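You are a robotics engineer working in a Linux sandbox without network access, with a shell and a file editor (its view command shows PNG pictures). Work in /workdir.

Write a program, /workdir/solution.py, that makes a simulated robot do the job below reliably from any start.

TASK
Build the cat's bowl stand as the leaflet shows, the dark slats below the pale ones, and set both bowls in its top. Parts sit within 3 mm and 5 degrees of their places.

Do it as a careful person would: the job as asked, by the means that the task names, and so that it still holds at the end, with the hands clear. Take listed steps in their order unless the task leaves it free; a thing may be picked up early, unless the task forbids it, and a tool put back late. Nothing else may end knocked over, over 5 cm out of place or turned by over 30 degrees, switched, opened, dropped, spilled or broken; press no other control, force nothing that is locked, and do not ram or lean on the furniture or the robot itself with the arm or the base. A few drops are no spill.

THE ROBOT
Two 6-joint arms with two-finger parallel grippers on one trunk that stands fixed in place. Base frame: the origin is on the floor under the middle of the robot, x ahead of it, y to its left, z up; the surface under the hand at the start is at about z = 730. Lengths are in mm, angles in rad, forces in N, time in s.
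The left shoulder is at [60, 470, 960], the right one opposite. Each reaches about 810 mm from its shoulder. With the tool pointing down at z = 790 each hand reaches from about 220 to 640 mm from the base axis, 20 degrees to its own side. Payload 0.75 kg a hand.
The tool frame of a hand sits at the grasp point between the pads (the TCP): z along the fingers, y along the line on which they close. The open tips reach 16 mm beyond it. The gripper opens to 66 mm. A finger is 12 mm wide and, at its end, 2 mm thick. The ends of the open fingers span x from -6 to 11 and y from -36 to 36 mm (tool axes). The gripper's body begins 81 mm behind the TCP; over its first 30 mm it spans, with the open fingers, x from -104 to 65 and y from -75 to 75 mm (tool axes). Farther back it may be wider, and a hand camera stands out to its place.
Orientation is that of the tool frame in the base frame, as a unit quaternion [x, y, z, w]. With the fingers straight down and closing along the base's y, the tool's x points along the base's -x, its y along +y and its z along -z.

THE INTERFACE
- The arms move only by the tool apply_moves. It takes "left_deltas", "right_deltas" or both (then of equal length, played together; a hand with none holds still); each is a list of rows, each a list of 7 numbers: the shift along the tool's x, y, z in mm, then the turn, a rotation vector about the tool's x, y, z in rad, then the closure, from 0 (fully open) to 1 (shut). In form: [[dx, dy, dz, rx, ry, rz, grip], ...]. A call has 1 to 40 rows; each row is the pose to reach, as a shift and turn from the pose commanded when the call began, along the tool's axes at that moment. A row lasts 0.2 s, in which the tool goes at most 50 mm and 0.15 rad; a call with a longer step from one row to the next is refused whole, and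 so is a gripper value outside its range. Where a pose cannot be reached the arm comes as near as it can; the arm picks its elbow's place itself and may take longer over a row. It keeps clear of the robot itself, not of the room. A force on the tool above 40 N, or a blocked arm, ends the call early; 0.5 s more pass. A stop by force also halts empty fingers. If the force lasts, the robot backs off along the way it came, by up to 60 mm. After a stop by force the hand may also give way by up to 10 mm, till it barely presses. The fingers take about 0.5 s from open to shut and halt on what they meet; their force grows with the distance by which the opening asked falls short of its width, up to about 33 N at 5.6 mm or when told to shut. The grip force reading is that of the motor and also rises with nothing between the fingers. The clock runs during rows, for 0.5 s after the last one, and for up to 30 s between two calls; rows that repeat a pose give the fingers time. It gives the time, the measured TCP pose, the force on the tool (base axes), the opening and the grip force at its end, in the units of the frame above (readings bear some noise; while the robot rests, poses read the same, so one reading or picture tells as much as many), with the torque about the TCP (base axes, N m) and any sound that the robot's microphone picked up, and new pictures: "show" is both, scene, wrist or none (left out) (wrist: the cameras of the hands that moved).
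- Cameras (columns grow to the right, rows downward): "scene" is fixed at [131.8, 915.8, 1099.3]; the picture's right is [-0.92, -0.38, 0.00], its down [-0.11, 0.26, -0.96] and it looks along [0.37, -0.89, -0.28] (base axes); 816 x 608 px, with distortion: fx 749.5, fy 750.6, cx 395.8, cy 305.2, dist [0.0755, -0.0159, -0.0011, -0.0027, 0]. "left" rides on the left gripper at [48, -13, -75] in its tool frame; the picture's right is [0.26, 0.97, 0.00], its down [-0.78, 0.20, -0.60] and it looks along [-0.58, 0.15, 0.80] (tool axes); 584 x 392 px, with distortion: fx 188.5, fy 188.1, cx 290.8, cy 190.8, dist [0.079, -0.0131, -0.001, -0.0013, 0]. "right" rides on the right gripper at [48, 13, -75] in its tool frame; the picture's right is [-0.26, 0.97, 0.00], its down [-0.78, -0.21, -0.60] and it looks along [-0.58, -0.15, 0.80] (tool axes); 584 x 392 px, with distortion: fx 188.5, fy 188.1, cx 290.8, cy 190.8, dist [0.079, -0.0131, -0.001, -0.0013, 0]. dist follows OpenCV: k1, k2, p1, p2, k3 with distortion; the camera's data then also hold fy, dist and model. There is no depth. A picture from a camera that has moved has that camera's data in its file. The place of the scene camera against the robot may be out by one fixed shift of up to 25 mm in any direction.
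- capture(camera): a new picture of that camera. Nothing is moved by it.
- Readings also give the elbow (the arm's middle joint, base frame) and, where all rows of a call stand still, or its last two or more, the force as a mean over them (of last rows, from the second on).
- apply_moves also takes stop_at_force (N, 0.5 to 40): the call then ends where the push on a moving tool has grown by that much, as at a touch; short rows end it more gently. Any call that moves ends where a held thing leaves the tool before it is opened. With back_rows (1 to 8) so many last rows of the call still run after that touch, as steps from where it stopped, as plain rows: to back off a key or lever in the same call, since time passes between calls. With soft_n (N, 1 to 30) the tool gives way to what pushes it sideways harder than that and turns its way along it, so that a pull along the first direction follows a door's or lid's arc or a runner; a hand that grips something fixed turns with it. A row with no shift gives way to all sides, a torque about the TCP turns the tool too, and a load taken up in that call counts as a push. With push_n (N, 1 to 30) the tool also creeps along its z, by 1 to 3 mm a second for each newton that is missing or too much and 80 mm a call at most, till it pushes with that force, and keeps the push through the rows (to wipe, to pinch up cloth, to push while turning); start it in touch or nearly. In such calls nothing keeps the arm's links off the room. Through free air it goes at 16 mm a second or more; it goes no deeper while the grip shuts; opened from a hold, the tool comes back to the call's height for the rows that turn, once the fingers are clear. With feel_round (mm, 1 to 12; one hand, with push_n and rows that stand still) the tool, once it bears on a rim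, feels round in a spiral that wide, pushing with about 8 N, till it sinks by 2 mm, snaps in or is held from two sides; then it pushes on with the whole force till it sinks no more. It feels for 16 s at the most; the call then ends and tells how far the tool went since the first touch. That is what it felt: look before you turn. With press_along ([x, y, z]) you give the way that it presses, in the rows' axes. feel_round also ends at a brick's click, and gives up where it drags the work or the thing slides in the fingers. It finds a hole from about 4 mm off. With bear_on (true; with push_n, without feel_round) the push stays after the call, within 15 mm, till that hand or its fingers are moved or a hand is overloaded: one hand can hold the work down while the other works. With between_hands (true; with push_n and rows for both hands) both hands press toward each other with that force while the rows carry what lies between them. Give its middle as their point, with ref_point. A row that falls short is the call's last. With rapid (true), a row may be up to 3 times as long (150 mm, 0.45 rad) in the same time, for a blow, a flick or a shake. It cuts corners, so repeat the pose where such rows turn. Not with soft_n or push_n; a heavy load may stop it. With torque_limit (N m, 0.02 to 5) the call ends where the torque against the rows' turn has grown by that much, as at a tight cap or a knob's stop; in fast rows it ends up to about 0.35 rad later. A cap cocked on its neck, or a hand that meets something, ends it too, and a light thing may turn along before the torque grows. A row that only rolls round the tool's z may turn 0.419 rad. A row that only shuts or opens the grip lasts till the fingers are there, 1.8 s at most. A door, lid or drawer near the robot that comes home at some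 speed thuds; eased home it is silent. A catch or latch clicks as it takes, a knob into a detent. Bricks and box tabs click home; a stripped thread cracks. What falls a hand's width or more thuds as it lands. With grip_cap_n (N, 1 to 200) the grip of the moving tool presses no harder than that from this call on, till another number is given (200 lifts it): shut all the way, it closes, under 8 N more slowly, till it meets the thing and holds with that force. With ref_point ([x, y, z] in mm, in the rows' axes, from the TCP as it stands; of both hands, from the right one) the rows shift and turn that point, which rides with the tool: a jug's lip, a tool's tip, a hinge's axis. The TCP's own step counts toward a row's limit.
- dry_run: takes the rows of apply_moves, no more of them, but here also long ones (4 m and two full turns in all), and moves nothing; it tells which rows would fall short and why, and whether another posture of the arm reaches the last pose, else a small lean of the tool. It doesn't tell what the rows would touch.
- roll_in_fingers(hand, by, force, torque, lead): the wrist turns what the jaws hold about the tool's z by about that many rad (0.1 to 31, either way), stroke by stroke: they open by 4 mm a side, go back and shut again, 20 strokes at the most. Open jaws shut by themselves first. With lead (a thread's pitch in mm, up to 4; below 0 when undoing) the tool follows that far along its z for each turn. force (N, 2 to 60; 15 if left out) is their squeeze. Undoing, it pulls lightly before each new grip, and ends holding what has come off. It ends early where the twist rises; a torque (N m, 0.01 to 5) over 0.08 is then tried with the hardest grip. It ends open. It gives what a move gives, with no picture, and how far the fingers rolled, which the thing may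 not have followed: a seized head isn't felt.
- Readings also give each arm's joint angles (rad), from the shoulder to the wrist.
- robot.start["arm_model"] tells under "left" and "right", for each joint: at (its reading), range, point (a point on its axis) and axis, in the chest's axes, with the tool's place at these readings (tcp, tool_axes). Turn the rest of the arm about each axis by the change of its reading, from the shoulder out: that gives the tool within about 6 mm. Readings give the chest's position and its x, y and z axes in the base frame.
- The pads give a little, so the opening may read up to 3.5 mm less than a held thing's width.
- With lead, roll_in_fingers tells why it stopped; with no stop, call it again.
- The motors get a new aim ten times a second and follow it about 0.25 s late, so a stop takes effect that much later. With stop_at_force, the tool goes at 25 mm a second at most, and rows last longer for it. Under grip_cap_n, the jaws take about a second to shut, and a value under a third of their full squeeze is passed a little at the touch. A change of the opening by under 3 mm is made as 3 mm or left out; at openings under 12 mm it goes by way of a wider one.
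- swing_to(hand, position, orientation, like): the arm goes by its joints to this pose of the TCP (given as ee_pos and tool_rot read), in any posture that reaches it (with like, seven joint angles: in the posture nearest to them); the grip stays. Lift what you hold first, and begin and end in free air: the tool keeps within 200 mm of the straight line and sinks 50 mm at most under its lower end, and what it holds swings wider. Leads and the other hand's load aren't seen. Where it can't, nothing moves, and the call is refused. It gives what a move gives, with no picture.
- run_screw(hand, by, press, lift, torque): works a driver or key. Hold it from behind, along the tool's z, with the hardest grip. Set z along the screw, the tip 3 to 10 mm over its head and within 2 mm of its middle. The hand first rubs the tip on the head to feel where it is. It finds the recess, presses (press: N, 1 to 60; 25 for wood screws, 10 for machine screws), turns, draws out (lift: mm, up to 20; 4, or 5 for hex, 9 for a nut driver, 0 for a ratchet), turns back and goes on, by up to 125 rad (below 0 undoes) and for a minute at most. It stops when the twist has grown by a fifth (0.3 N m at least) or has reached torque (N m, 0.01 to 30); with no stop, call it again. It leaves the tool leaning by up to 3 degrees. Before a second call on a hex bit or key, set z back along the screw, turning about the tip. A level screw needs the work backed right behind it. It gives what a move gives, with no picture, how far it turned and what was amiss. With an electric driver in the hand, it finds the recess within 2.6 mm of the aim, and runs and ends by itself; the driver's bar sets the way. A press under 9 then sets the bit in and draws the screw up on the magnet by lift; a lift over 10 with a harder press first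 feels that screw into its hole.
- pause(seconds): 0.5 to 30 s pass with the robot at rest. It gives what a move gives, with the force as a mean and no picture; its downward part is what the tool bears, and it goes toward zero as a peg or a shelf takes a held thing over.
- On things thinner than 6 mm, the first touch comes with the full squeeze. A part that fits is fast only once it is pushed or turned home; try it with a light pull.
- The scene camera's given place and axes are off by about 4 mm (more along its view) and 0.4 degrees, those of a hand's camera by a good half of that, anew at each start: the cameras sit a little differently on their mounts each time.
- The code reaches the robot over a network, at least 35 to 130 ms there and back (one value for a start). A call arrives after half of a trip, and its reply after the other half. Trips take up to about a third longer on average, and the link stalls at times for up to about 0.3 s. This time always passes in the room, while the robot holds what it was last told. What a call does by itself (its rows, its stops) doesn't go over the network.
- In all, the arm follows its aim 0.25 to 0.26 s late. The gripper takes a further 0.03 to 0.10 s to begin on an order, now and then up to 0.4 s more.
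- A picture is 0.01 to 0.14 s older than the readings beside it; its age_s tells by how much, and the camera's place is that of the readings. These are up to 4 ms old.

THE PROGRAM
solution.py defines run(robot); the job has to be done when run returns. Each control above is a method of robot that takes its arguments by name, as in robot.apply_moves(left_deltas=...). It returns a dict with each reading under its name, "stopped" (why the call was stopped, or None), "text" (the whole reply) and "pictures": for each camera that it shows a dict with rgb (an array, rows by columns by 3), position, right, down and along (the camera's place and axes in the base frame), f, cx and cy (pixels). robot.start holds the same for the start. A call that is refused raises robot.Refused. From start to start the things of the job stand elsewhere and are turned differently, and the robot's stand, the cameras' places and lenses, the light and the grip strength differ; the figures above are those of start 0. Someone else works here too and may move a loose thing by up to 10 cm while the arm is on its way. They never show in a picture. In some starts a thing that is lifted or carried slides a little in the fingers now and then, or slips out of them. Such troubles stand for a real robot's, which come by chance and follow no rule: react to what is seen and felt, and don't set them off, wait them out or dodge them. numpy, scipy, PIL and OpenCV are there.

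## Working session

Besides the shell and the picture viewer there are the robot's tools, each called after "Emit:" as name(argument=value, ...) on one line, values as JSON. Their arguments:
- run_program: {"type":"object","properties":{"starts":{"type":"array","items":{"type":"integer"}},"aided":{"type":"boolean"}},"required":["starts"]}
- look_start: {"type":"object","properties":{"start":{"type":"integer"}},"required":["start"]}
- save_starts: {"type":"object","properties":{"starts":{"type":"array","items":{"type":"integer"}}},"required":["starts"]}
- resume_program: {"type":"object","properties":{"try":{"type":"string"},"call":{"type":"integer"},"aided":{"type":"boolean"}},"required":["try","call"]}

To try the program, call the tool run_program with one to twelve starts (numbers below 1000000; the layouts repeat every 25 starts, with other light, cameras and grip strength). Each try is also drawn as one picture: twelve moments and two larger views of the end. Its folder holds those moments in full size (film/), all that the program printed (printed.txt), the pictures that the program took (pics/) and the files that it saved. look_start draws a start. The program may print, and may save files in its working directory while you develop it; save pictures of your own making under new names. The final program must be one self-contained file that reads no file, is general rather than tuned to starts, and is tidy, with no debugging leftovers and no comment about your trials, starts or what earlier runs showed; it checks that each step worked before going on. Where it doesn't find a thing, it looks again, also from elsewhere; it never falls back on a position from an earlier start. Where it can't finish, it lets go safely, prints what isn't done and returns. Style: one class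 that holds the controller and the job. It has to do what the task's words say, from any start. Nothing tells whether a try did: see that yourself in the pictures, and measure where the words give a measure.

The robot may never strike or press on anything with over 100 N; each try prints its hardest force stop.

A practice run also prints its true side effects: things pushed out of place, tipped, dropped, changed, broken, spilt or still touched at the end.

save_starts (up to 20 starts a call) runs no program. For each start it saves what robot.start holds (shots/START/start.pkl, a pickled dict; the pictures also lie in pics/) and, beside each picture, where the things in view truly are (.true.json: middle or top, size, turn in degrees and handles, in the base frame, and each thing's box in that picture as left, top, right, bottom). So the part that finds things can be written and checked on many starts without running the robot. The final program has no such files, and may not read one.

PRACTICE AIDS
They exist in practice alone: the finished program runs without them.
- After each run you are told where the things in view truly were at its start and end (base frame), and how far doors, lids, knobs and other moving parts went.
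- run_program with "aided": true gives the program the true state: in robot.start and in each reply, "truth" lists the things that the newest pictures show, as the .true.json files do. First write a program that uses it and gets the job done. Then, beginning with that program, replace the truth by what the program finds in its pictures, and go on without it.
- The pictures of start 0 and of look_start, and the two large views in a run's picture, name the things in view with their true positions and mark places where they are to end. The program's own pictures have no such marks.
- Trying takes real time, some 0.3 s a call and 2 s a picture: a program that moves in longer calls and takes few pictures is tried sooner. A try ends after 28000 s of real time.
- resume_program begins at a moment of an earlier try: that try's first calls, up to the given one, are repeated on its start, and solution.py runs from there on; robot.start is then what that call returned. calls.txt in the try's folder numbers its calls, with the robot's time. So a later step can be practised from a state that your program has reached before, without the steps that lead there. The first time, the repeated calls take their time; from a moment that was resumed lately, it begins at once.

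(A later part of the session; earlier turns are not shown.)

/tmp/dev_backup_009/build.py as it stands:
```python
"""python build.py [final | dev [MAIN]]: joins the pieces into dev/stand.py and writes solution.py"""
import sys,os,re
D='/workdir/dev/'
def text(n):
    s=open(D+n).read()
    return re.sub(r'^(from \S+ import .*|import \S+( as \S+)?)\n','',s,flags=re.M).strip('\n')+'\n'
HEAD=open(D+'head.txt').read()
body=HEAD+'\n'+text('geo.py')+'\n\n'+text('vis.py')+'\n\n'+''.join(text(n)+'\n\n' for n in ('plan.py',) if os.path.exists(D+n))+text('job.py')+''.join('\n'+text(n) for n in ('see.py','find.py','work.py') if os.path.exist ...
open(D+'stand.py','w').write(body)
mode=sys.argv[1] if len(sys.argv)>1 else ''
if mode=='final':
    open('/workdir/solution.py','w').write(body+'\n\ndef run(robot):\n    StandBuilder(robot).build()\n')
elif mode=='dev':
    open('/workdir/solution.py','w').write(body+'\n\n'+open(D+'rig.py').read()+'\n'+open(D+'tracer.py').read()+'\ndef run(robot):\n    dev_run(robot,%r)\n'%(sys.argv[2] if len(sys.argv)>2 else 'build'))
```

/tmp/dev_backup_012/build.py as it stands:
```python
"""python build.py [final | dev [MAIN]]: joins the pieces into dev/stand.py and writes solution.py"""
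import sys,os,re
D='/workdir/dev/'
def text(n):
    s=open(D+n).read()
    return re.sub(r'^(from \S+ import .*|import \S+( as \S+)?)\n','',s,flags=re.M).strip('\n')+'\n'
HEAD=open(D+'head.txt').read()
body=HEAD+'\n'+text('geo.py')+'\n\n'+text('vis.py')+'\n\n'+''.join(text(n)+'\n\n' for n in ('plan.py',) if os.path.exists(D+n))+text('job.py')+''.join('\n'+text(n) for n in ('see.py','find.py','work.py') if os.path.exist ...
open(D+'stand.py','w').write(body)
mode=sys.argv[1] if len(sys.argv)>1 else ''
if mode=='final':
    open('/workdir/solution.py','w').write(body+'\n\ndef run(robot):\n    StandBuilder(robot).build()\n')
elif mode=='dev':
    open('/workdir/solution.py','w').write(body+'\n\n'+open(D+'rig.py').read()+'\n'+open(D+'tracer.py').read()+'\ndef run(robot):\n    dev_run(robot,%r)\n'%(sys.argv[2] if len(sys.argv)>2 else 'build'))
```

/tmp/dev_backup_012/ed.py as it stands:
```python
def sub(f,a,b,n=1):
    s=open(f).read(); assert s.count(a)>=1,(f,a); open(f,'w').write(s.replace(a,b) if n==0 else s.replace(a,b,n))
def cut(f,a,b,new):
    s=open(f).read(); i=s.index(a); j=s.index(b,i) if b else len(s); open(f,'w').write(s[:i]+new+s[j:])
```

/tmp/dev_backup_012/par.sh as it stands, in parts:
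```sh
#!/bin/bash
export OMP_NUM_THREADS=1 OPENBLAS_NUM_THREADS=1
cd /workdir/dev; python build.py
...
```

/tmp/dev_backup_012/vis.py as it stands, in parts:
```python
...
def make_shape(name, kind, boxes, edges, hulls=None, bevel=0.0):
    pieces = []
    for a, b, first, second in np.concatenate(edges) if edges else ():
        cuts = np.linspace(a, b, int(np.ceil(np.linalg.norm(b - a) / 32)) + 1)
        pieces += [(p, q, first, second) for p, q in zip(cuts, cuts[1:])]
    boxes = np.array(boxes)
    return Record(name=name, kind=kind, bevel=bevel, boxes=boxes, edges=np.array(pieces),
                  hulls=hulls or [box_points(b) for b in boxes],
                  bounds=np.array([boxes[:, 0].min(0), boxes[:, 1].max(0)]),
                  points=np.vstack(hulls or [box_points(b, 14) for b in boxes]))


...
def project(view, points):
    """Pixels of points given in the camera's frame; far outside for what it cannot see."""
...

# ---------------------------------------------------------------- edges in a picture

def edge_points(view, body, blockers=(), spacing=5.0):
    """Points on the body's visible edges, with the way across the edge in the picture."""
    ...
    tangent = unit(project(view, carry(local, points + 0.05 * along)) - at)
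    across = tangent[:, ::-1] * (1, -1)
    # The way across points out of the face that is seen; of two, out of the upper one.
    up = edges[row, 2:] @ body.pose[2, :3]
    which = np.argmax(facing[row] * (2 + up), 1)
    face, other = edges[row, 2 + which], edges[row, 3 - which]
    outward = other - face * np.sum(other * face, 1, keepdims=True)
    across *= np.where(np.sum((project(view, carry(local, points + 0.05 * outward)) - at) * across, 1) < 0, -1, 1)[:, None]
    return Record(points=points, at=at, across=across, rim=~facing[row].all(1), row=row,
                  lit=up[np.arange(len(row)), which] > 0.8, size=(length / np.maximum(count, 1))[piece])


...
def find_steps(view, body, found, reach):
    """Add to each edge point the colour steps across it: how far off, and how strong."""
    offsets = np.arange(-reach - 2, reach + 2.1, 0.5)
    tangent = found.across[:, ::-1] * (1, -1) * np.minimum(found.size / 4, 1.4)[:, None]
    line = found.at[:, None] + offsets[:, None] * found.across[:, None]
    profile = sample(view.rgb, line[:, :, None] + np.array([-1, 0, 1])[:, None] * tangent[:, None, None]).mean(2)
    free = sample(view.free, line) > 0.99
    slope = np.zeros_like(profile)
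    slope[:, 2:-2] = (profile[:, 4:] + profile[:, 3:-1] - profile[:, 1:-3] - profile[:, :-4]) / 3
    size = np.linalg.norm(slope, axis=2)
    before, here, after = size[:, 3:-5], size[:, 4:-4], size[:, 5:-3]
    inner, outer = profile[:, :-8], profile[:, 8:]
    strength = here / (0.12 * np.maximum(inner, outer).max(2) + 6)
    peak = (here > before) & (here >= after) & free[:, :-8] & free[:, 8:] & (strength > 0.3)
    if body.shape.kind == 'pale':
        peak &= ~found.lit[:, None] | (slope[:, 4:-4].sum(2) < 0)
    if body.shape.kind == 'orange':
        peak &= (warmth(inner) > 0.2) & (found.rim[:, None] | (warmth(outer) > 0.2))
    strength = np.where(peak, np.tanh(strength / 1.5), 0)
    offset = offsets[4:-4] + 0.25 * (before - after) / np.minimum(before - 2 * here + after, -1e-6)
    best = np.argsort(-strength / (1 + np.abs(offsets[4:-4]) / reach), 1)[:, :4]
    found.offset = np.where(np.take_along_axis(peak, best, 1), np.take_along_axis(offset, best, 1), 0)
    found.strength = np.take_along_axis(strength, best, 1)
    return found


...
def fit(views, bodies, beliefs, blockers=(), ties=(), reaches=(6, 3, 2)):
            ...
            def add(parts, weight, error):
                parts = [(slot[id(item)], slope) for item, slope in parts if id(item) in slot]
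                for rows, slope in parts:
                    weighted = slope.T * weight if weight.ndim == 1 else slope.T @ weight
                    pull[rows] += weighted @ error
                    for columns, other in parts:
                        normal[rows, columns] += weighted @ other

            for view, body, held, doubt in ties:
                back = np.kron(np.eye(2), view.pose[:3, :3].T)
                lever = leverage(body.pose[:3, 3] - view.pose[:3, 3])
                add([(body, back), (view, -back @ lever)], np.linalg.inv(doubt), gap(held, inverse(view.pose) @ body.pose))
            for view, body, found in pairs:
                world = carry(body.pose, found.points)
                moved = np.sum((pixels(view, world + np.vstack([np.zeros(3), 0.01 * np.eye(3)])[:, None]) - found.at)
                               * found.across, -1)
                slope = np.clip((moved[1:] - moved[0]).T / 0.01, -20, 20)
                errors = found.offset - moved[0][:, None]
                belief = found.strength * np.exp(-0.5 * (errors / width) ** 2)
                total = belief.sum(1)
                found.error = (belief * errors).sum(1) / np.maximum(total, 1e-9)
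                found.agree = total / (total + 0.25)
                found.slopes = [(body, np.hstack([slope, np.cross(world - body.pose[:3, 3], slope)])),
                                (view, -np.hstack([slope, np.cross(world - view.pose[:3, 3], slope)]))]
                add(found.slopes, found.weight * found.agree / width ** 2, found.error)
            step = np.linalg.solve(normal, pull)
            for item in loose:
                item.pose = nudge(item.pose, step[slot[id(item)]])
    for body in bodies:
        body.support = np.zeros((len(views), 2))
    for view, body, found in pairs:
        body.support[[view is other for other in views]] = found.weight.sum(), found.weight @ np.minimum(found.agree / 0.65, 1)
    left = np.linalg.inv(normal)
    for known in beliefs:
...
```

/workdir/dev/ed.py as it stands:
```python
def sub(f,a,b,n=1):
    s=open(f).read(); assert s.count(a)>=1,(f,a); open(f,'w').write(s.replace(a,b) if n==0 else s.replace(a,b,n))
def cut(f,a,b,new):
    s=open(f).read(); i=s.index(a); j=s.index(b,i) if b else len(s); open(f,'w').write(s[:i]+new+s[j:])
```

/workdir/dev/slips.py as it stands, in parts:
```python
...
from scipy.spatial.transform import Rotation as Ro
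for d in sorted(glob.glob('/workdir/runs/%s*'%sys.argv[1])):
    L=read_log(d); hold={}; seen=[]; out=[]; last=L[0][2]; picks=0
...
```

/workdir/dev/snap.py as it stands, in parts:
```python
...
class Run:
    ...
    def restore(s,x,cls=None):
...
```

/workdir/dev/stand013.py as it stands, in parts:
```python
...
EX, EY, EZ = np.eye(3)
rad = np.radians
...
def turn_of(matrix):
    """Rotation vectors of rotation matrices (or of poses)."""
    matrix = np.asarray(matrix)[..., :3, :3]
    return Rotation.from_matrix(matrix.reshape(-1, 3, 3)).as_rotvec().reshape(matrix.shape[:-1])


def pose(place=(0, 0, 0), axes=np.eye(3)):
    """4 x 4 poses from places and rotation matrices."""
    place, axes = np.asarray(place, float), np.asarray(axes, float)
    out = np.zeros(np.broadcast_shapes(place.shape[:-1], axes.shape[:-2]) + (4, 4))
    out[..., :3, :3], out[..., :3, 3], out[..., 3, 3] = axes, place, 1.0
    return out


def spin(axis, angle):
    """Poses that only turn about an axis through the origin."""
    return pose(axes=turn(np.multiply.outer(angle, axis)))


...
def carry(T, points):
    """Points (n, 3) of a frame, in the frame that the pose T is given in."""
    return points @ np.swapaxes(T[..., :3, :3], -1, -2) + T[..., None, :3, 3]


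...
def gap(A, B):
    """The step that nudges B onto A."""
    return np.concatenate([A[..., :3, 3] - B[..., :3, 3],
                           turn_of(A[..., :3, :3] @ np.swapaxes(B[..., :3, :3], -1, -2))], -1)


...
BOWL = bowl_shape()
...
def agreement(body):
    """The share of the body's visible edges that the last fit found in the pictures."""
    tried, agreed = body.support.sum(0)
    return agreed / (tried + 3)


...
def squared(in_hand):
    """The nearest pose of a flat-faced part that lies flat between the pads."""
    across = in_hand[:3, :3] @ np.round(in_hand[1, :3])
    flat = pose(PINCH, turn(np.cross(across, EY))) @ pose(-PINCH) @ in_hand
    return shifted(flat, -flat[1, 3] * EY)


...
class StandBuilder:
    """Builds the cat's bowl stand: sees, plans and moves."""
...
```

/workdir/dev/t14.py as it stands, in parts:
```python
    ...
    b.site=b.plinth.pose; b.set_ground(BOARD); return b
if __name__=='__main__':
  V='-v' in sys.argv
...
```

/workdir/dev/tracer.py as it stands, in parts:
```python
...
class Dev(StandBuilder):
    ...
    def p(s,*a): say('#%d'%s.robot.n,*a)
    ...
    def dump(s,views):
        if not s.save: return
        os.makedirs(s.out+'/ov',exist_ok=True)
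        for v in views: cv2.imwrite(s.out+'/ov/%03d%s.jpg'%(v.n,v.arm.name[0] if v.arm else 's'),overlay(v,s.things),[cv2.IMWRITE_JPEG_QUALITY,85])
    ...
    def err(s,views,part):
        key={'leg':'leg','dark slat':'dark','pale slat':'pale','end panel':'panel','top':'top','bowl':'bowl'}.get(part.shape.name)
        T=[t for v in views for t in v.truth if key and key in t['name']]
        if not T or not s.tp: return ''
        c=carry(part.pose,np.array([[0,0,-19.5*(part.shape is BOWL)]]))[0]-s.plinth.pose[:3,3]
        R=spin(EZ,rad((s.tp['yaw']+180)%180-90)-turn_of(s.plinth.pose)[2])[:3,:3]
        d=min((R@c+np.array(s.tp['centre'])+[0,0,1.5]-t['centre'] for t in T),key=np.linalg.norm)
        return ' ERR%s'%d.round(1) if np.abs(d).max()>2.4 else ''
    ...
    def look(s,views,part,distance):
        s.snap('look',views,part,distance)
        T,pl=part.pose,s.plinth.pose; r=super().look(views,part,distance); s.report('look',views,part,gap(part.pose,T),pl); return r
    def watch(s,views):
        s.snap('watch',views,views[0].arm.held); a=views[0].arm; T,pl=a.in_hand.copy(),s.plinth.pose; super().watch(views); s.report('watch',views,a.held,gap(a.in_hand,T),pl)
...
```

View /workdir/v/a.png

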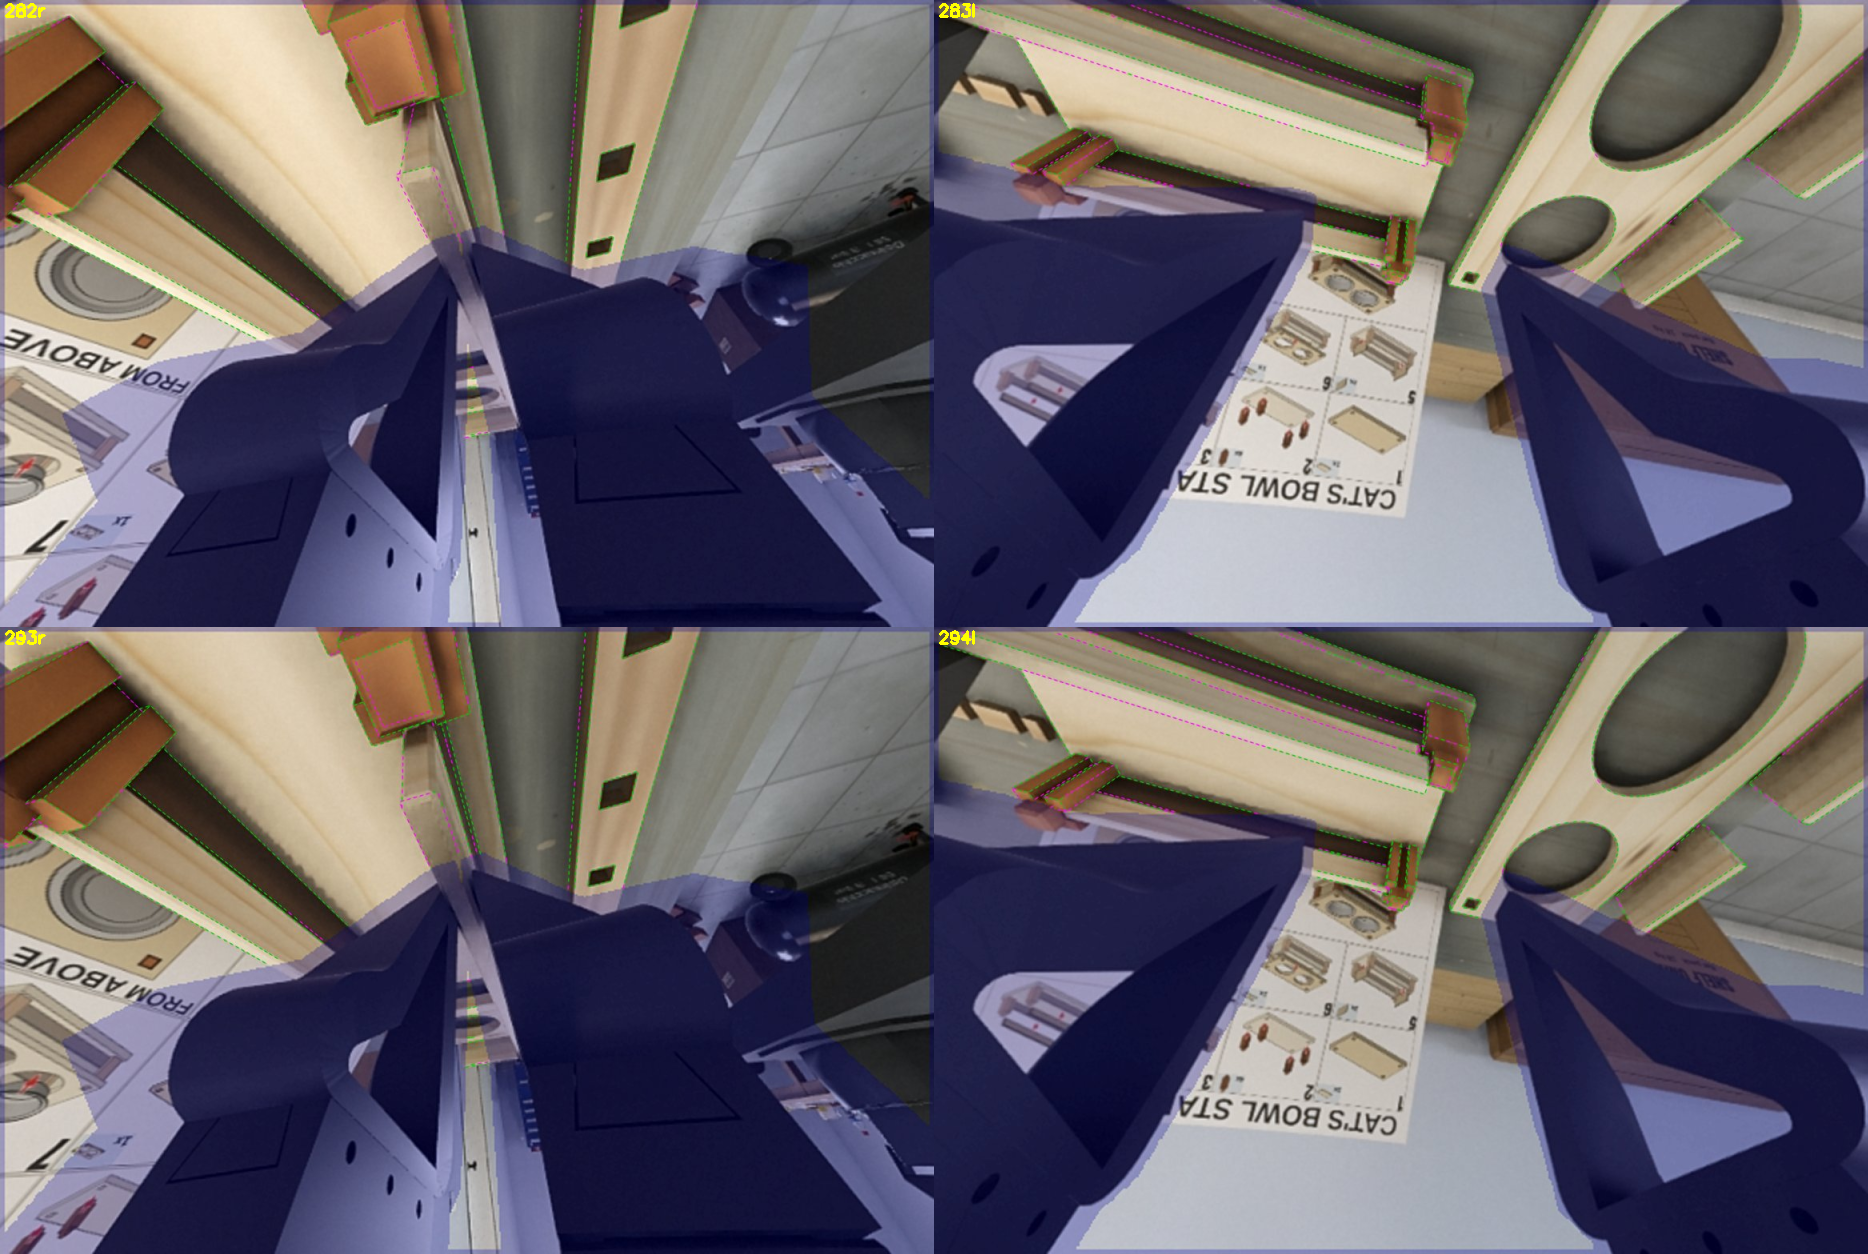

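```bash
cd /workdir/dev; cp -r /workdir/dev /tmp/dev_backup_013; head -5 dbg.py; cat par.sh; ls -la ../runs/013_start25/ | head -20; cat > bench.py <<'E'
"""bench.py TAG RUNGLOB...: re-runs all snapshots with the present code; results to /tmp/bench/TAG_run.pkl. bench.py -r TAG..: report"""
import sys,os,glob,pickle,time
os.environ['OMP_NUM_THREADS']=os.environ['OPENBLAS_NUM_THREADS']='1'
import numpy as np
os.makedirs('/tmp/bench',exist_ok=True)
def one(a):
    tag,name=a
    import snap as S, cv2
    cv2.setNumThreads(1)
    from snap import Run,StandBuilder,carry,gap,turn_of,spin,EZ,rad,BOWL,agreement,squared,inverse,Trouble
    r=Run(name); out=[]; last=None; tp=None
    for x in r.snaps:
        b,views,part=r.restore(x)
        if os.environ.get('ONLY') and not any(k in x['kind']+' '+part.shape.name for k in os.environ['ONLY'].split(',')): continue
        arm=views[0].arm; t=time.process_time(); first=False; fail=None
        if x['kind']=='watch':
            if last is not None and last[0]==x['part']:
                tw=last[1]@part.shape.twins; arm.in_hand=tw[np.argmin(np.linalg.norm(gap(tw,arm.in_hand)[:,3:],axis=1))]
            else: first=True
            before=arm.in_hand.copy(); arm.opening=x['arms'][arm.name]['opening']
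            if not hasattr(arm,'width'): arm.width=arm.opening
            try: StandBuilder.watch(b,views)
            except Trouble as e: fail=str(e)
            last=(x['part'],arm.in_hand.copy()); ch=gap(arm.in_hand,before); sq=gap(arm.in_hand,squared(arm.in_hand))
        else:
            StandBuilder.look(b,views,part,x['arg']); last=None; ch=sq=np.zeros(6)
        key={'leg':'leg','dark slat':'dark','pale slat':'pale','end panel':'panel','top':'top','bowl':'bowl'}.get(part.shape.name)
        T=[t for v in views for t in v.truth if key in t['name']]; tp=b.tp or tp
        if not T or not tp: continue
        c=carry(part.pose,np.array([[0,0,-19.5*(part.shape is BOWL)]]))[0]-b.plinth.pose[:3,3]
        dy=rad((tp['yaw']+180)%180-90)-turn_of(b.plinth.pose)[2]; R=spin(EZ,dy)[:3,:3]
        D=[R@c+np.array(tp['centre'])+[0,0,1.5]-t['centre'] for t in T]; k=np.argmin(np.linalg.norm(D,axis=1))
        tilt=np.degrees(np.arccos(min(abs(part.pose[2,2]),1))); tt=min(T[k]['tilt'],180-T[k]['tilt'])
        yaw=(np.degrees(np.arctan2(part.pose[1,1],part.pose[0,1])+dy)-T[k]['yaw']+45)%90-45
        out.append(dict(run=name,n=x['n'],kind=x['kind'],part=part.shape.name,first=first,nv=len(views),d=D[k],tilt=tilt-tt,yaw=yaw if tt<20 and part.shape is not BOWL else 0,ch=ch,sq=sq,ag=agreement(part),cpu=time.process_time()-t,goal=x['goal'] and x['goal'][0],fail=fail))
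    pickle.dump(out,open('/tmp/bench/%s_%s.pkl'%(tag,name),'wb'))
def load(tag): return [o for f in sorted(glob.glob('/tmp/bench/%s_0*.pkl'%tag)) for o in pickle.load(open(f,'rb'))]
def report(tags):
    O={t:load(t) for t in tags}
    rms=lambda a,c: np.sqrt(np.mean(np.minimum(np.abs(a),c)**2,0))
    for kind in('watch','look'):
      for part in('leg','dark slat','pale slat','end panel','top','bowl'):
        for t in tags:
            o=[x for x in O[t] if x['kind']==kind and x['part']==part and not x['first']]
            if not o: continue
            d=np.array([x['d'] for x in o]); ch=np.array([x['ch'] for x in o]); sq=np.array([x['sq'] for x in o])
            print('%-5s %-9s %-4s n=%3d d=%s >1.6:%2d tilt %.2f yaw %.2f ag %.2f cpu %.2f'%(kind,part,t,len(o),rms(d,4).round(2),(np.abs(d[:,:2]).max(1)>1.6).sum(),rms([x['tilt'] for x in o],5),rms([x['yaw'] for x in o],5),np.mean([x['ag'] for x in o]),np.mean([x['cpu'] for x in o])),
                  'ch %s %s sq %s'%(rms(ch[:,:3],4).round(2),np.degrees(rms(ch[:,3:],.1)).round(2),np.degrees(rms(sq[:,[3,5]],.1)).round(2)) if kind=='watch' else '')
def worst(tag,lim):
    for x in load(tag):
        if np.abs(x['d']).max()>lim+2*(x['part']=='bowl') or abs(x['tilt'])>1.2*lim+2 or x['fail']: print(x['run'][4:],x['n'],x['kind'],x['part'],'first'*x['first'],x['nv'],x['d'].round(1),'tilt %.1f yaw %.1f ag %.2f'%(x['tilt'],x['yaw'],x['ag']),x['fail'] or '')
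if __name__=='__main__':
    if sys.argv[1]=='-r': report(sys.argv[2:])
    elif sys.argv[1]=='-w': worst(sys.argv[2],float(sys.argv[3]))
    else:
        from multiprocessing import Pool
        names=[os.path.basename(d) for g in sys.argv[2:] for d in sorted(glob.glob('/workdir/runs/'+g+'*'))]
        for f in glob.glob('/tmp/bench/%s_0*.pkl'%sys.argv[1]): os.remove(f)
        with Pool(2,maxtasksperchild=1) as p: p.map(one,[(sys.argv[1],n) for n in names],1)
E
time python bench.py old 013; python bench.py -r old
```

```text
from stand import *
import pickle
def draw(view,bodies,scale=2,crop=None,blockers=None,k=None):
    im=np.clip(view.rgb,0,255).astype(np.uint8)[...,::-1].copy()
    im[view.free<0.5]=im[view.free<0.5]//2+np.array([60,0,0],np.uint8)
#!/bin/bash
export OMP_NUM_THREADS=1 OPENBLAS_NUM_THREADS=1
cd /workdir/dev; python build.py
python $1 0 3 5 10 12 > ../v/o1.txt 2>&1 &
python $1 13 14 17 18 22 > ../v/o2.txt 2>&1; wait; cat ../v/o1.txt ../v/o2.txt
total 128620
drwxr-xr-x  5 agent agent      4096 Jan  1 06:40 .
drwxr-xr-x 32 agent agent      4096 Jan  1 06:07 ..
-rw-r--r--  1 agent agent 128730916 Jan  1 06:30 calls.pkl
-rw-r--r--  1 agent agent     14203 Jan  1  1970 calls.txt
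drwxr-xr-x  2 agent agent      4096 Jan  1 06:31 film
-rw-r--r--  1 agent agent   1266849 Jan  1  1970 film.png
drwxr-xr-x  2 agent agent     12288 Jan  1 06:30 ov
drwxr-xr-x  2 agent agent     20480 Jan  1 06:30 pics
-rw-r--r--  1 agent agent        45 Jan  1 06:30 printed.txt
-rw-r--r--  1 agent agent   1477191 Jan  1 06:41 snaps.pkl
-rw-r--r--  1 agent agent     96683 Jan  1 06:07 solution.py
-rw-r--r--  1 agent agent     21457 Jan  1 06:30 trace.txt
-rw-r--r--  1 agent agent     21427 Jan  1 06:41 trace2.txt
#160   GUESS merit was -237.8 [-17.7 -25.7 -31.8|-26.5 90.3 -54.0]
#443   GUESS merit was -4.0 [0.9 -1.2 -5.2|1.7 1.1 -3.1]
#469   GUESS merit was -34.6 [-1.8 -0.1 -5.9|-2.3 -2.9 -0.4]
#490   GUESS merit was -18.0 [0.0 -1.6 -8.7|4.7 0.1 0.5]
#45   GUESS merit was 34.9 [0.0 0.0 -0.0|0.0 -0.0 0.0]
#57   GUESS merit was 55.6 [0.1 -0.0 -0.0|0.0 0.1 0.2]
#65   GUESS merit was 52.3 [-0.0 0.0 0.0|-0.0 -0.2 0.1]
#320   GUESS merit was 3.7 [0.2 1.0 -12.5|-2.0 0.5 0.1]
#407   GUESS merit was 31.4 [-0.2 0.1 0.2|-0.1 -0.3 -0.1]
#418   GUESS merit was -21.4 [1.0 -0.0 -4.9|4.3 0.1 0.8]
#530   GUESS merit was 4.2 [-1.5 0.6 -6.1|-0.6 2.9 0.1]
#583   GUESS merit was 0.7 [1.4 1.6 -6.4|-2.1 -1.9 -2.1]
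#607   GUESS merit was -2.6 [2.9 1.6 -7.3|-2.5 -3.1 0.2]
#628   GUESS merit was -17.0 [1.2 -1.2 -8.6|4.2 1.6 2.1]
#509   GUESS merit was 58.1 [0.7 1.2 -1.0|0.5 -0.6 -0.2]
#531   GUESS merit was -8.6 [1.1 1.5 -10.2|-5.3 2.2 -1.3]
#555   GUESS merit was -28.6 [1.5 1.0 -16.8|-11.6 -0.9 0.2]
#253   GUESS merit was -6.6 [1.4 -1.6 -7.5|0.6 1.7 0.2]
#314   GUESS merit was -17.3 [0.1 -0.2 -4.4|0.5 -0.9 0.0]
#500   GUESS merit was -22.8 [-0.3 -1.2 -6.7|3.4 5.1 -3.9]
#525   GUESS merit was -2.1 [-1.6 3.3 -6.8|0.5 -1.7 0.1]
#91   GUESS merit was -8.5 [-0.1 -0.5 -12.7|0.1 3.1 -2.1]
#94   GUESS merit was 0.1 [-0.4 -0.4 -11.9|-0.3 -0.9 -2.2]
#96   GUESS merit was 15.1 [0.2 -0.5 -3.9|-0.1 0.4 -1.7]
#104   GUESS merit was 27.8 [0.8 -0.6 0.4|-0.3 -1.5 -2.0]
#126   GUESS merit was -182.6 [-15.7 -8.5 -18.3|4.0 66.1 -5.2]
#176   GUESS merit was 14.8 [0.0 0.3 -0.1|-0.6 0.1 0.0]
#181   GUESS merit was 19.0 [-0.1 0.1 -0.0|-0.6 0.1 0.5]
#188   GUESS merit was 24.8 [-0.4 -0.3 0.1|-0.1 0.5 1.1]
#191   GUESS merit was 41.0 [-0.0 0.1 0.1|0.1 -0.0 0.4]
#515   GUESS merit was 9.7 [1.2 2.4 -6.4|-2.2 -2.1 -1.6]
#539   GUESS merit was -14.3 [0.4 2.1 -10.7|-5.8 1.1 -0.0]
#550   GUESS merit was 35.8 [-0.4 -1.6 0.3|1.0 -0.3 3.8]
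#573   GUESS merit was -16.5 [0.8 -0.9 -7.2|4.7 0.5 1.6]
#177   GUESS merit was 32.9 [-0.5 -4.0 -5.4|-0.8 -1.0 -0.9]
#180   GUESS merit was -26.3 [0.1 2.6 -19.7|12.9 0.3 0.0]
#184   GUESS merit was -30.5 [2.1 2.6 -9.0|6.3 0.3 1.4]
#279   GUESS merit was 14.3 [0.1 0.1 -3.6|-0.8 -1.0 0.2]
#395   GUESS merit was 11.5 [-0.0 -1.2 -0.1|-0.9 1.7 -0.6]
#512   GUESS merit was -167.4 [-0.4 -0.9 -2.9|-0.5 -18.2 0.1]
#540   GUESS merit was -174.1 [0.4 -1.3 0.6|0.2 -20.6 0.1]
#568   GUESS merit was -161.6 [1.0 -2.1 0.0|0.3 -18.5 0.1]
#582   GUESS merit was -56.6 [1.5 -3.7 -0.4|0.5 0.5 -1.6]
#591   GUESS merit was -64.1 [0.2 -0.1 -4.8|-24.0 -0.8 1.1]
#613   GUESS merit was -64.6 [-2.3 3.0 -3.0|-18.5 8.4 -4.3]
#635   GUESS merit was -61.2 [-2.1 2.9 -4.1|-17.5 8.2 -4.4]
#662   GUESS merit was -165.0 [-1.2 -3.6 -0.4|-0.5 -16.7 3.0]
#676   GUESS merit was 11.0 [-0.3 -6.3 -0.1|0.6 0.1 -0.5]
watch leg       old  n=146 d=[0.76 0.83 1.11] >1.6:15 tilt 0.94 yaw 0.73 ag 0.72 cpu 0.45 ch [0.59 0.13 0.63] [0.29 0.83 0.22] sq [0.81 0.42]
watch dark slat old  n= 57 d=[0.71 0.84 0.52] >1.6: 5 tilt 0.50 yaw 0.31 ag 0.89 cpu 0.65 ch [0.99 0.37 1.29] [0.33 1.42 0.22] sq [0.8  0.21]
watch pale slat old  n= 82 d=[0.91 0.68 0.68] >1.6: 9 tilt 1.12 yaw 0.37 ag 0.77 cpu 0.66 ch [1.11 0.95 1.22] [1.76 0.93 0.58] sq [1.32 0.42]
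watch end panel old  n= 45 d=[0.84 0.57 0.62] >1.6: 3 tilt 0.54 yaw 0.39 ag 0.65 cpu 0.46 ch [0.57 0.26 0.95] [0.29 0.81 0.23] sq [0.43 0.26]
watch top       old  n= 19 d=[0.6  0.47 0.94] >1.6: 0 tilt 0.30 yaw 0.25 ag 0.81 cpu 0.70 ch [0.85 0.72 1.29] [0.2  2.79 0.88] sq [0.46 0.64]
watch bowl      old  n= 33 d=[1.43 1.5  3.13] >1.6:12 tilt 0.78 yaw 0.00 ag 0.86 cpu 0.42 ch [0.15 0.47 1.12] [0.42 0.28 0.35] sq [5.73 5.04]
look  leg       old  n= 81 d=[0.71 0.52 0.61] >1.6: 1 tilt 0.38 yaw 0.33 ag 0.79 cpu 0.61 
look  dark slat old  n= 43 d=[0.67 0.83 0.69] >1.6: 5 tilt 1.11 yaw 0.23 ag 0.82 cpu 0.66 
look  pale slat old  n= 36 d=[0.81 1.08 0.45] >1.6:10 tilt 0.64 yaw 0.27 ag 0.89 cpu 0.67 
look  end panel old  n= 36 d=[0.92 0.51 0.67] >1.6: 3 tilt 0.49 yaw 0.33 ag 0.83 cpu 0.55 
look  top       old  n= 24 d=[0.65 0.4  0.54] >1.6: 0 tilt 0.14 yaw 0.17 ag 0.86 cpu 0.71 
look  bowl      old  n= 28 d=[1.7  1.27 1.34] >1.6:14 tilt 0.85 yaw 0.00 ag 0.86 cpu 0.55 
real	3m53.470s
user	7m1.778s
sys	0m5.120s
```

```bash
cd /workdir/dev; sed -i 's/    r=Run(name); out=\[\]; last=None; tp=None/    r=Run(name); out=[]; last=None; tp=None; S.LOGF[0]=open(os.devnull,"w")/' bench.py
python - <<'E'
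from ed import *
sub('vis.py','''    pieces = []
    for a, b, first, second in np.concatenate(edges) if edges else ():
        cuts = np.linspace(a, b, int(np.ceil(np.linalg.norm(b - a) / 32)) + 1)
        pieces += [(p, q, first, second) for p, q in zip(cuts, cuts[1:])]
    boxes = np.array(boxes)
    return Record(name=name, kind=kind, bevel=bevel, boxes=boxes, edges=np.array(pieces),
''','''    pieces, lines = [], []
    for line, (a, b, first, second) in enumerate(np.concatenate(edges) if edges else ()):
        cuts = np.linspace(a, b, int(np.ceil(np.linalg.norm(b - a) / 32)) + 1)
        pieces += [(p, q, first, second) for p, q in zip(cuts, cuts[1:])]
        lines += [line] * (len(cuts) - 1)
    boxes = np.array(boxes)
    return Record(name=name, kind=kind, bevel=bevel, boxes=boxes, edges=np.array(pieces), lines=np.array(lines),
''')
sub('vis.py','''    return Record(points=points, at=at, across=across, rim=~facing[row].all(1), row=row,
                  lit=up[np.arange(len(row)), which] > 0.8, size=(length / np.maximum(count, 1))[piece])
''','''    scale = np.linalg.norm(np.sum((project(view, carry(local, points + 0.01 * np.eye(3)[:, None])) - at) * across, -1), axis=0)
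    return Record(points=points, at=at, across=across, rim=~facing[row].all(1), row=row, scale=np.minimum(100 * scale, 8),
                  zoom=np.clip(100 * scale / ZOOM, 1, 3),
                  lit=up[np.arange(len(row)), which] > 0.8, size=(length / np.maximum(count, 1))[piece])
''')
sub('vis.py','''    line = found.at[:, None] + offsets[:, None] * found.across[:, None]
''','''    line = found.at[:, None] + offsets[:, None] * (found.across * found.zoom[:, None])[:, None]
''')
sub('vis.py','''                               * found.across, -1)
''','''                               * found.across, -1) / found.zoom
''')
sub('vis.py','''                add(found.slopes, found.weight * found.agree / width ** 2, found.error)
''','''                # The points of one edge share an error, so together they count for no more than that allows.
                weight, line = found.weight * found.agree / width ** 2, body.shape.lines[found.row]
                shared = (PX ** 2 + (found.scale * (MM + BV * body.shape.bevel)) ** 2) / found.zoom ** 2
                add(found.slopes, weight / (1 + np.bincount(line, weight * shared)[line]), found.error)
''')
sub('vis.py','''# ---------------------------------------------------------------- edges in a picture
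''','''# ---------------------------------------------------------------- edges in a picture
ZOOM, PX, MM, BV = eval(__import__('os').environ.get('P', '1.5, 0.15, 0.12, 0.15'))
''')
E
python build.py; time python bench.py a 013; python bench.py -r old a
```

```text
watch leg       old  n=146 d=[0.76 0.83 1.11] >1.6:15 tilt 0.94 yaw 0.73 ag 0.72 cpu 0.45 ch [0.59 0.13 0.63] [0.29 0.83 0.22] sq [0.81 0.42]
watch leg       a    n=146 d=[0.6  0.77 0.84] >1.6:10 tilt 0.94 yaw 0.54 ag 0.77 cpu 0.46 ch [0.48 0.12 0.59] [0.21 0.68 0.2 ] sq [0.65 0.41]
watch dark slat old  n= 57 d=[0.71 0.84 0.52] >1.6: 5 tilt 0.50 yaw 0.31 ag 0.89 cpu 0.65 ch [0.99 0.37 1.29] [0.33 1.42 0.22] sq [0.8  0.21]
watch dark slat a    n= 57 d=[0.55 0.82 0.68] >1.6: 4 tilt 0.50 yaw 0.30 ag 0.90 cpu 0.67 ch [1.   0.42 1.32] [0.23 1.34 0.22] sq [0.49 0.19]
watch pale slat old  n= 82 d=[0.91 0.68 0.68] >1.6: 9 tilt 1.12 yaw 0.37 ag 0.77 cpu 0.66 ch [1.11 0.95 1.22] [1.76 0.93 0.58] sq [1.32 0.42]
watch pale slat a    n= 82 d=[0.59 0.59 0.47] >1.6: 2 tilt 0.52 yaw 0.30 ag 0.77 cpu 0.67 ch [0.86 0.41 1.  ] [0.35 0.71 0.17] sq [0.5  0.18]
watch end panel old  n= 45 d=[0.84 0.57 0.62] >1.6: 3 tilt 0.54 yaw 0.39 ag 0.65 cpu 0.46 ch [0.57 0.26 0.95] [0.29 0.81 0.23] sq [0.43 0.26]
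watch end panel a    n= 45 d=[0.8  0.51 0.51] >1.6: 3 tilt 0.50 yaw 0.38 ag 0.68 cpu 0.48 ch [0.66 0.17 0.95] [0.26 0.8  0.14] sq [0.3  0.15]
watch top       old  n= 19 d=[0.6  0.47 0.94] >1.6: 0 tilt 0.30 yaw 0.25 ag 0.81 cpu 0.70 ch [0.85 0.72 1.29] [0.2  2.79 0.88] sq [0.46 0.64]
watch top       a    n= 19 d=[0.57 0.45 0.94] >1.6: 0 tilt 0.30 yaw 0.25 ag 0.84 cpu 0.72 ch [0.86 0.41 1.27] [1.42 2.83 1.43] sq [0.4  0.51]
watch bowl      old  n= 33 d=[1.43 1.5  3.13] >1.6:12 tilt 0.78 yaw 0.00 ag 0.86 cpu 0.42 ch [0.15 0.47 1.12] [0.42 0.28 0.35] sq [5.73 5.04]
watch bowl      a    n= 33 d=[1.5  2.1  3.34] >1.6:18 tilt 0.80 yaw 0.00 ag 0.86 cpu 0.43 ch [0.16 0.41 0.96] [0.38 0.26 0.33] sq [5.73 4.91]
look  leg       old  n= 81 d=[0.71 0.52 0.61] >1.6: 1 tilt 0.38 yaw 0.33 ag 0.79 cpu 0.61 
look  leg       a    n= 81 d=[0.52 0.47 0.4 ] >1.6: 1 tilt 0.52 yaw 0.33 ag 0.80 cpu 0.62 
look  dark slat old  n= 43 d=[0.67 0.83 0.69] >1.6: 5 tilt 1.11 yaw 0.23 ag 0.82 cpu 0.66 
look  dark slat a    n= 43 d=[0.6  0.57 0.65] >1.6: 1 tilt 0.72 yaw 0.23 ag 0.82 cpu 0.68 
look  pale slat old  n= 36 d=[0.81 1.08 0.45] >1.6:10 tilt 0.64 yaw 0.27 ag 0.89 cpu 0.67 
look  pale slat a    n= 36 d=[0.71 1.08 0.5 ] >1.6: 9 tilt 0.60 yaw 0.27 ag 0.89 cpu 0.69 
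look  end panel old  n= 36 d=[0.92 0.51 0.67] >1.6: 3 tilt 0.49 yaw 0.33 ag 0.83 cpu 0.55 
look  end panel a    n= 36 d=[0.89 0.5  0.62] >1.6: 3 tilt 0.35 yaw 0.27 ag 0.83 cpu 0.56 
look  top       old  n= 24 d=[0.65 0.4  0.54] >1.6: 0 tilt 0.14 yaw 0.17 ag 0.86 cpu 0.71 
look  top       a    n= 24 d=[0.52 0.38 0.54] >1.6: 0 tilt 0.14 yaw 0.19 ag 0.89 cpu 0.73 
look  bowl      old  n= 28 d=[1.7  1.27 1.34] >1.6:14 tilt 0.85 yaw 0.00 ag 0.86 cpu 0.55 
look  bowl      a    n= 28 d=[1.62 1.16 1.3 ] >1.6:12 tilt 0.87 yaw 0.00 ag 0.87 cpu 0.55 
real	3m57.730s
user	7m10.546s
sys	0m5.240s
```

```bash
cd /workdir/dev; export ONLY='watch leg,watch dark,watch pale,watch end'; P='1.5,0.25,0.22,0.2' python bench.py b 013;  P='1.0,0.15,0.12,0.15' python bench.py c 013; python bench.py -r a b c | grep -E '^watch (leg|dark|pale|end)'; python bench.py -w a 2
```

```text
watch leg       a    n=146 d=[0.6  0.77 0.84] >1.6:10 tilt 0.94 yaw 0.54 ag 0.77 cpu 0.46 ch [0.48 0.12 0.59] [0.21 0.68 0.2 ] sq [0.65 0.41]
watch leg       b    n=154 d=[1.62 0.88 1.79] >1.6:33 tilt 2.27 yaw 0.41 ag 0.67 cpu 0.44 ch [0.68 0.13 0.86] [0.25 1.05 0.2 ] sq [0.49 0.34]
watch leg       c    n=154 d=[1.51 0.85 1.75] >1.6:29 tilt 2.14 yaw 0.49 ag 0.71 cpu 0.44 ch [0.79 0.15 0.95] [0.32 1.25 0.26] sq [0.58 0.37]
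watch dark slat a    n= 57 d=[0.55 0.82 0.68] >1.6: 4 tilt 0.50 yaw 0.30 ag 0.90 cpu 0.67 ch [1.   0.42 1.32] [0.23 1.34 0.22] sq [0.49 0.19]
watch dark slat b    n= 66 d=[0.63 2.36 2.26] >1.6:24 tilt 2.72 yaw 0.40 ag 0.73 cpu 0.61 ch [1.44 0.39 1.65] [0.18 1.91 0.24] sq [0.33 0.21]
watch dark slat c    n= 66 d=[0.72 2.43 2.27] >1.6:27 tilt 2.73 yaw 0.51 ag 0.75 cpu 0.61 ch [1.42 0.47 1.77] [0.36 1.96 0.35] sq [0.39 0.34]
watch pale slat a    n= 82 d=[0.59 0.59 0.47] >1.6: 2 tilt 0.52 yaw 0.30 ag 0.77 cpu 0.67 ch [0.86 0.41 1.  ] [0.35 0.71 0.17] sq [0.5  0.18]
watch pale slat b    n= 88 d=[0.79 2.48 2.37] >1.6:33 tilt 2.94 yaw 0.62 ag 0.58 cpu 0.62 ch [0.72 0.38 1.  ] [0.2  0.84 0.25] sq [0.23 0.24]
watch pale slat c    n= 88 d=[0.84 2.48 2.41] >1.6:34 tilt 2.95 yaw 0.71 ag 0.65 cpu 0.63 ch [0.86 0.57 1.24] [0.42 1.19 0.37] sq [0.37 0.35]
watch end panel a    n= 45 d=[0.8  0.51 0.51] >1.6: 3 tilt 0.50 yaw 0.38 ag 0.68 cpu 0.48 ch [0.66 0.17 0.95] [0.26 0.8  0.14] sq [0.3  0.15]
watch end panel b    n= 51 d=[1.83 1.31 2.15] >1.6:18 tilt 2.64 yaw 0.36 ag 0.59 cpu 0.45 ch [1.05 0.15 1.33] [0.28 1.82 0.15] sq [0.24 0.13]
watch end panel c    n= 51 d=[2.21 1.36 2.37] >1.6:23 tilt 3.07 yaw 0.40 ag 0.61 cpu 0.45 ch [1.18 0.22 1.45] [0.35 1.78 0.22] sq [0.4  0.23]
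start25 320 watch dark slat first 1 [-1.6  0.3  2.7] tilt 0.8 yaw 0.4 ag 0.90 
start25 500 watch end panel first 1 [-1.1  2.   8.3] tilt -4.9 yaw -0.2 ag 0.69 
start25 527 watch end panel first 1 [ 0.4 -0.   7.4] tilt -1.5 yaw 0.4 ag 0.75 
start25 583 watch bowl first 1 [-1.2  1.9 -5.3] tilt -0.8 yaw 0.0 ag 0.92 
start25 607 watch bowl first 1 [-1.   2.3 -4.9] tilt -0.9 yaw 0.0 ag 0.92 
start25 628 watch bowl first 1 [-0.5 -1.5 -4.1] tilt -0.7 yaw 0.0 ag 0.91 
start26 125 watch leg first 1 [-0.9  0.2 29.4] tilt 0.6 yaw 0.4 ag 0.37 
start26 128 watch leg  2 [-0.4  2.1 29.1] tilt -4.2 yaw -0.2 ag 0.33 
start26 132 watch leg  2 [-0.4  6.3 27.3] tilt -8.2 yaw -0.8 ag 0.21 
start26 136 watch leg  2 [-0.4  6.1 26.1] tilt -9.5 yaw -0.3 ag 0.24 
start26 140 watch leg  2 [-0.2  5.6 24.2] tilt -9.2 yaw -1.2 ag 0.24 
start28 244 watch pale slat first 1 [-2.4 -0.5  0.8] tilt 0.6 yaw -0.6 ag 0.66 
start28 469 watch bowl first 1 [-1.2  1.5 -4.5] tilt -0.6 yaw 0.0 ag 0.92 
start28 490 watch bowl first 1 [-2.  -2.7 -4.6] tilt -1.2 yaw 0.0 ag 0.90 
start28 493 watch bowl  2 [-1.4 -2.6 -4.2] tilt -1.7 yaw 0.0 ag 0.87 
start28 495 watch bowl  1 [-1.3 -2.4 -4.1] tilt -1.8 yaw 0.0 ag 0.88 
start29 386 look pale slat  3 [ 0.3  2.1 -0.1] tilt 1.1 yaw 0.2 ag 0.90 
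start29 531 watch bowl first 1 [-0.1  3.  -7.4] tilt -2.3 yaw 0.0 ag 0.89 
start29 534 watch bowl  2 [ 0.9  4.  -5.9] tilt -0.8 yaw 0.0 ag 0.80 
start29 536 watch bowl  1 [ 1.8  4.6 -6.2] tilt 1.0 yaw 0.0 ag 0.86 
start29 539 watch bowl  2 [ 1.6  4.7 -5.8] tilt 0.7 yaw 0.0 ag 0.80 
start29 555 watch bowl first 1 [-0.9  2.1 -6.4] tilt -1.2 yaw 0.0 ag 0.84 
start29 558 watch bowl  2 [ 2.5  3.4 -4.2] tilt -0.8 yaw 0.0 ag 0.80 
start29 560 watch bowl  1 [ 1.1  3.  -4.6] tilt -0.4 yaw 0.0 ag 0.84 
start30 253 watch dark slat  2 [-1.1 -2.3  0.3] tilt -0.5 yaw -1.0 ag 0.91 
start30 303 look pale slat  2 [-2.   1.2 -1.1] tilt 0.3 yaw -0.1 ag 0.94 
start30 309 watch pale slat first 1 [-2.3  1.   0.1] tilt 0.5 yaw 0.0 ag 0.65 
start30 422 watch end panel  2 [-2.1  0.7  0.4] tilt -0.6 yaw -1.1 ag 0.61 
start30 431 look end panel  2 [-2.2 -0.6 -0.5] tilt 0.9 yaw -0.2 ag 0.72 
start30 441 watch end panel first 1 [2.1 0.9 1.6] tilt -0.4 yaw -0.7 ag 0.81 
start30 494 look bowl  2 [-4.1  0.5 -1.3] tilt 0.4 yaw 0.0 ag 0.85 
start30 500 watch bowl first 1 [-2.9 -2.5 -4.2] tilt -0.4 yaw 0.0 ag 0.75 
start30 525 watch bowl first 1 [-5.3  3.9 -6. ] tilt -1.8 yaw 0.0 ag 0.87 
start30 530 watch bowl  2 [ 1.5 -1.  -4.1] tilt -0.8 yaw 0.0 ag 0.86 
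start30 532 watch bowl  1 [ 1.5 -0.4 -5. ] tilt 0.7 yaw 0.0 ag 0.88 
start31 515 watch bowl first 1 [-2.9  1.9 -4.7] tilt -1.3 yaw 0.0 ag 0.91 
start31 539 watch bowl first 1 [-2.4  3.  -5.8] tilt -1.6 yaw 0.0 ag 0.87 
start31 573 watch bowl first 1 [-1.8 -4.1 -4.4] tilt -0.6 yaw 0.0 ag 0.92 
start32 79 watch leg first 1 [ 1.2  0.2 26.9] tilt -0.6 yaw -0.5 ag 0.47 
start32 88 watch leg  1 [ 2.4 -0.5 -1.2] tilt 0.8 yaw -1.2 ag 0.82 
start32 176 watch leg  2 [-0.9  2.9  0.5] tilt 1.5 yaw -0.3 ag 0.89 
start33 177 watch dark slat  3 [0.2 0.1 2.7] tilt 1.5 yaw -0.3 ag 0.47 
start33 180 watch dark slat  2 [ 0.3 -4.2 -1.7] tilt -0.5 yaw -0.3 ag 0.88 
start33 184 watch dark slat  3 [ 1.  -2.2 -0.8] tilt -0.0 yaw 0.2 ag 0.87 
start33 316 watch pale slat  3 [-1.3 -3.1  0.2] tilt -0.5 yaw -0.2 ag 0.76 
start33 481 watch end panel first 1 [-0.5 -0.5  2.7] tilt 0.9 yaw -0.3 ag 0.78 
start33 535 watch top first 1 [0.6 0.4 3.7] tilt -23.2 yaw 0.0 ag 0.12 
start33 563 watch top first 1 [ 1.  -0.2  3.2] tilt -23.7 yaw 0.0 ag 0.09 
start33 591 watch top first 1 [ 1.6 -0.3  5.4] tilt -22.3 yaw 0.0 ag 0.13 
start33 635 watch top first 1 [2.3 0.  4.6] tilt -21.6 yaw 0.0 ag 0.17 
start33 657 watch top first 1 [ 1.5 -3.3  4.8] tilt -21.9 yaw 0.0 ag 0.13 
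```

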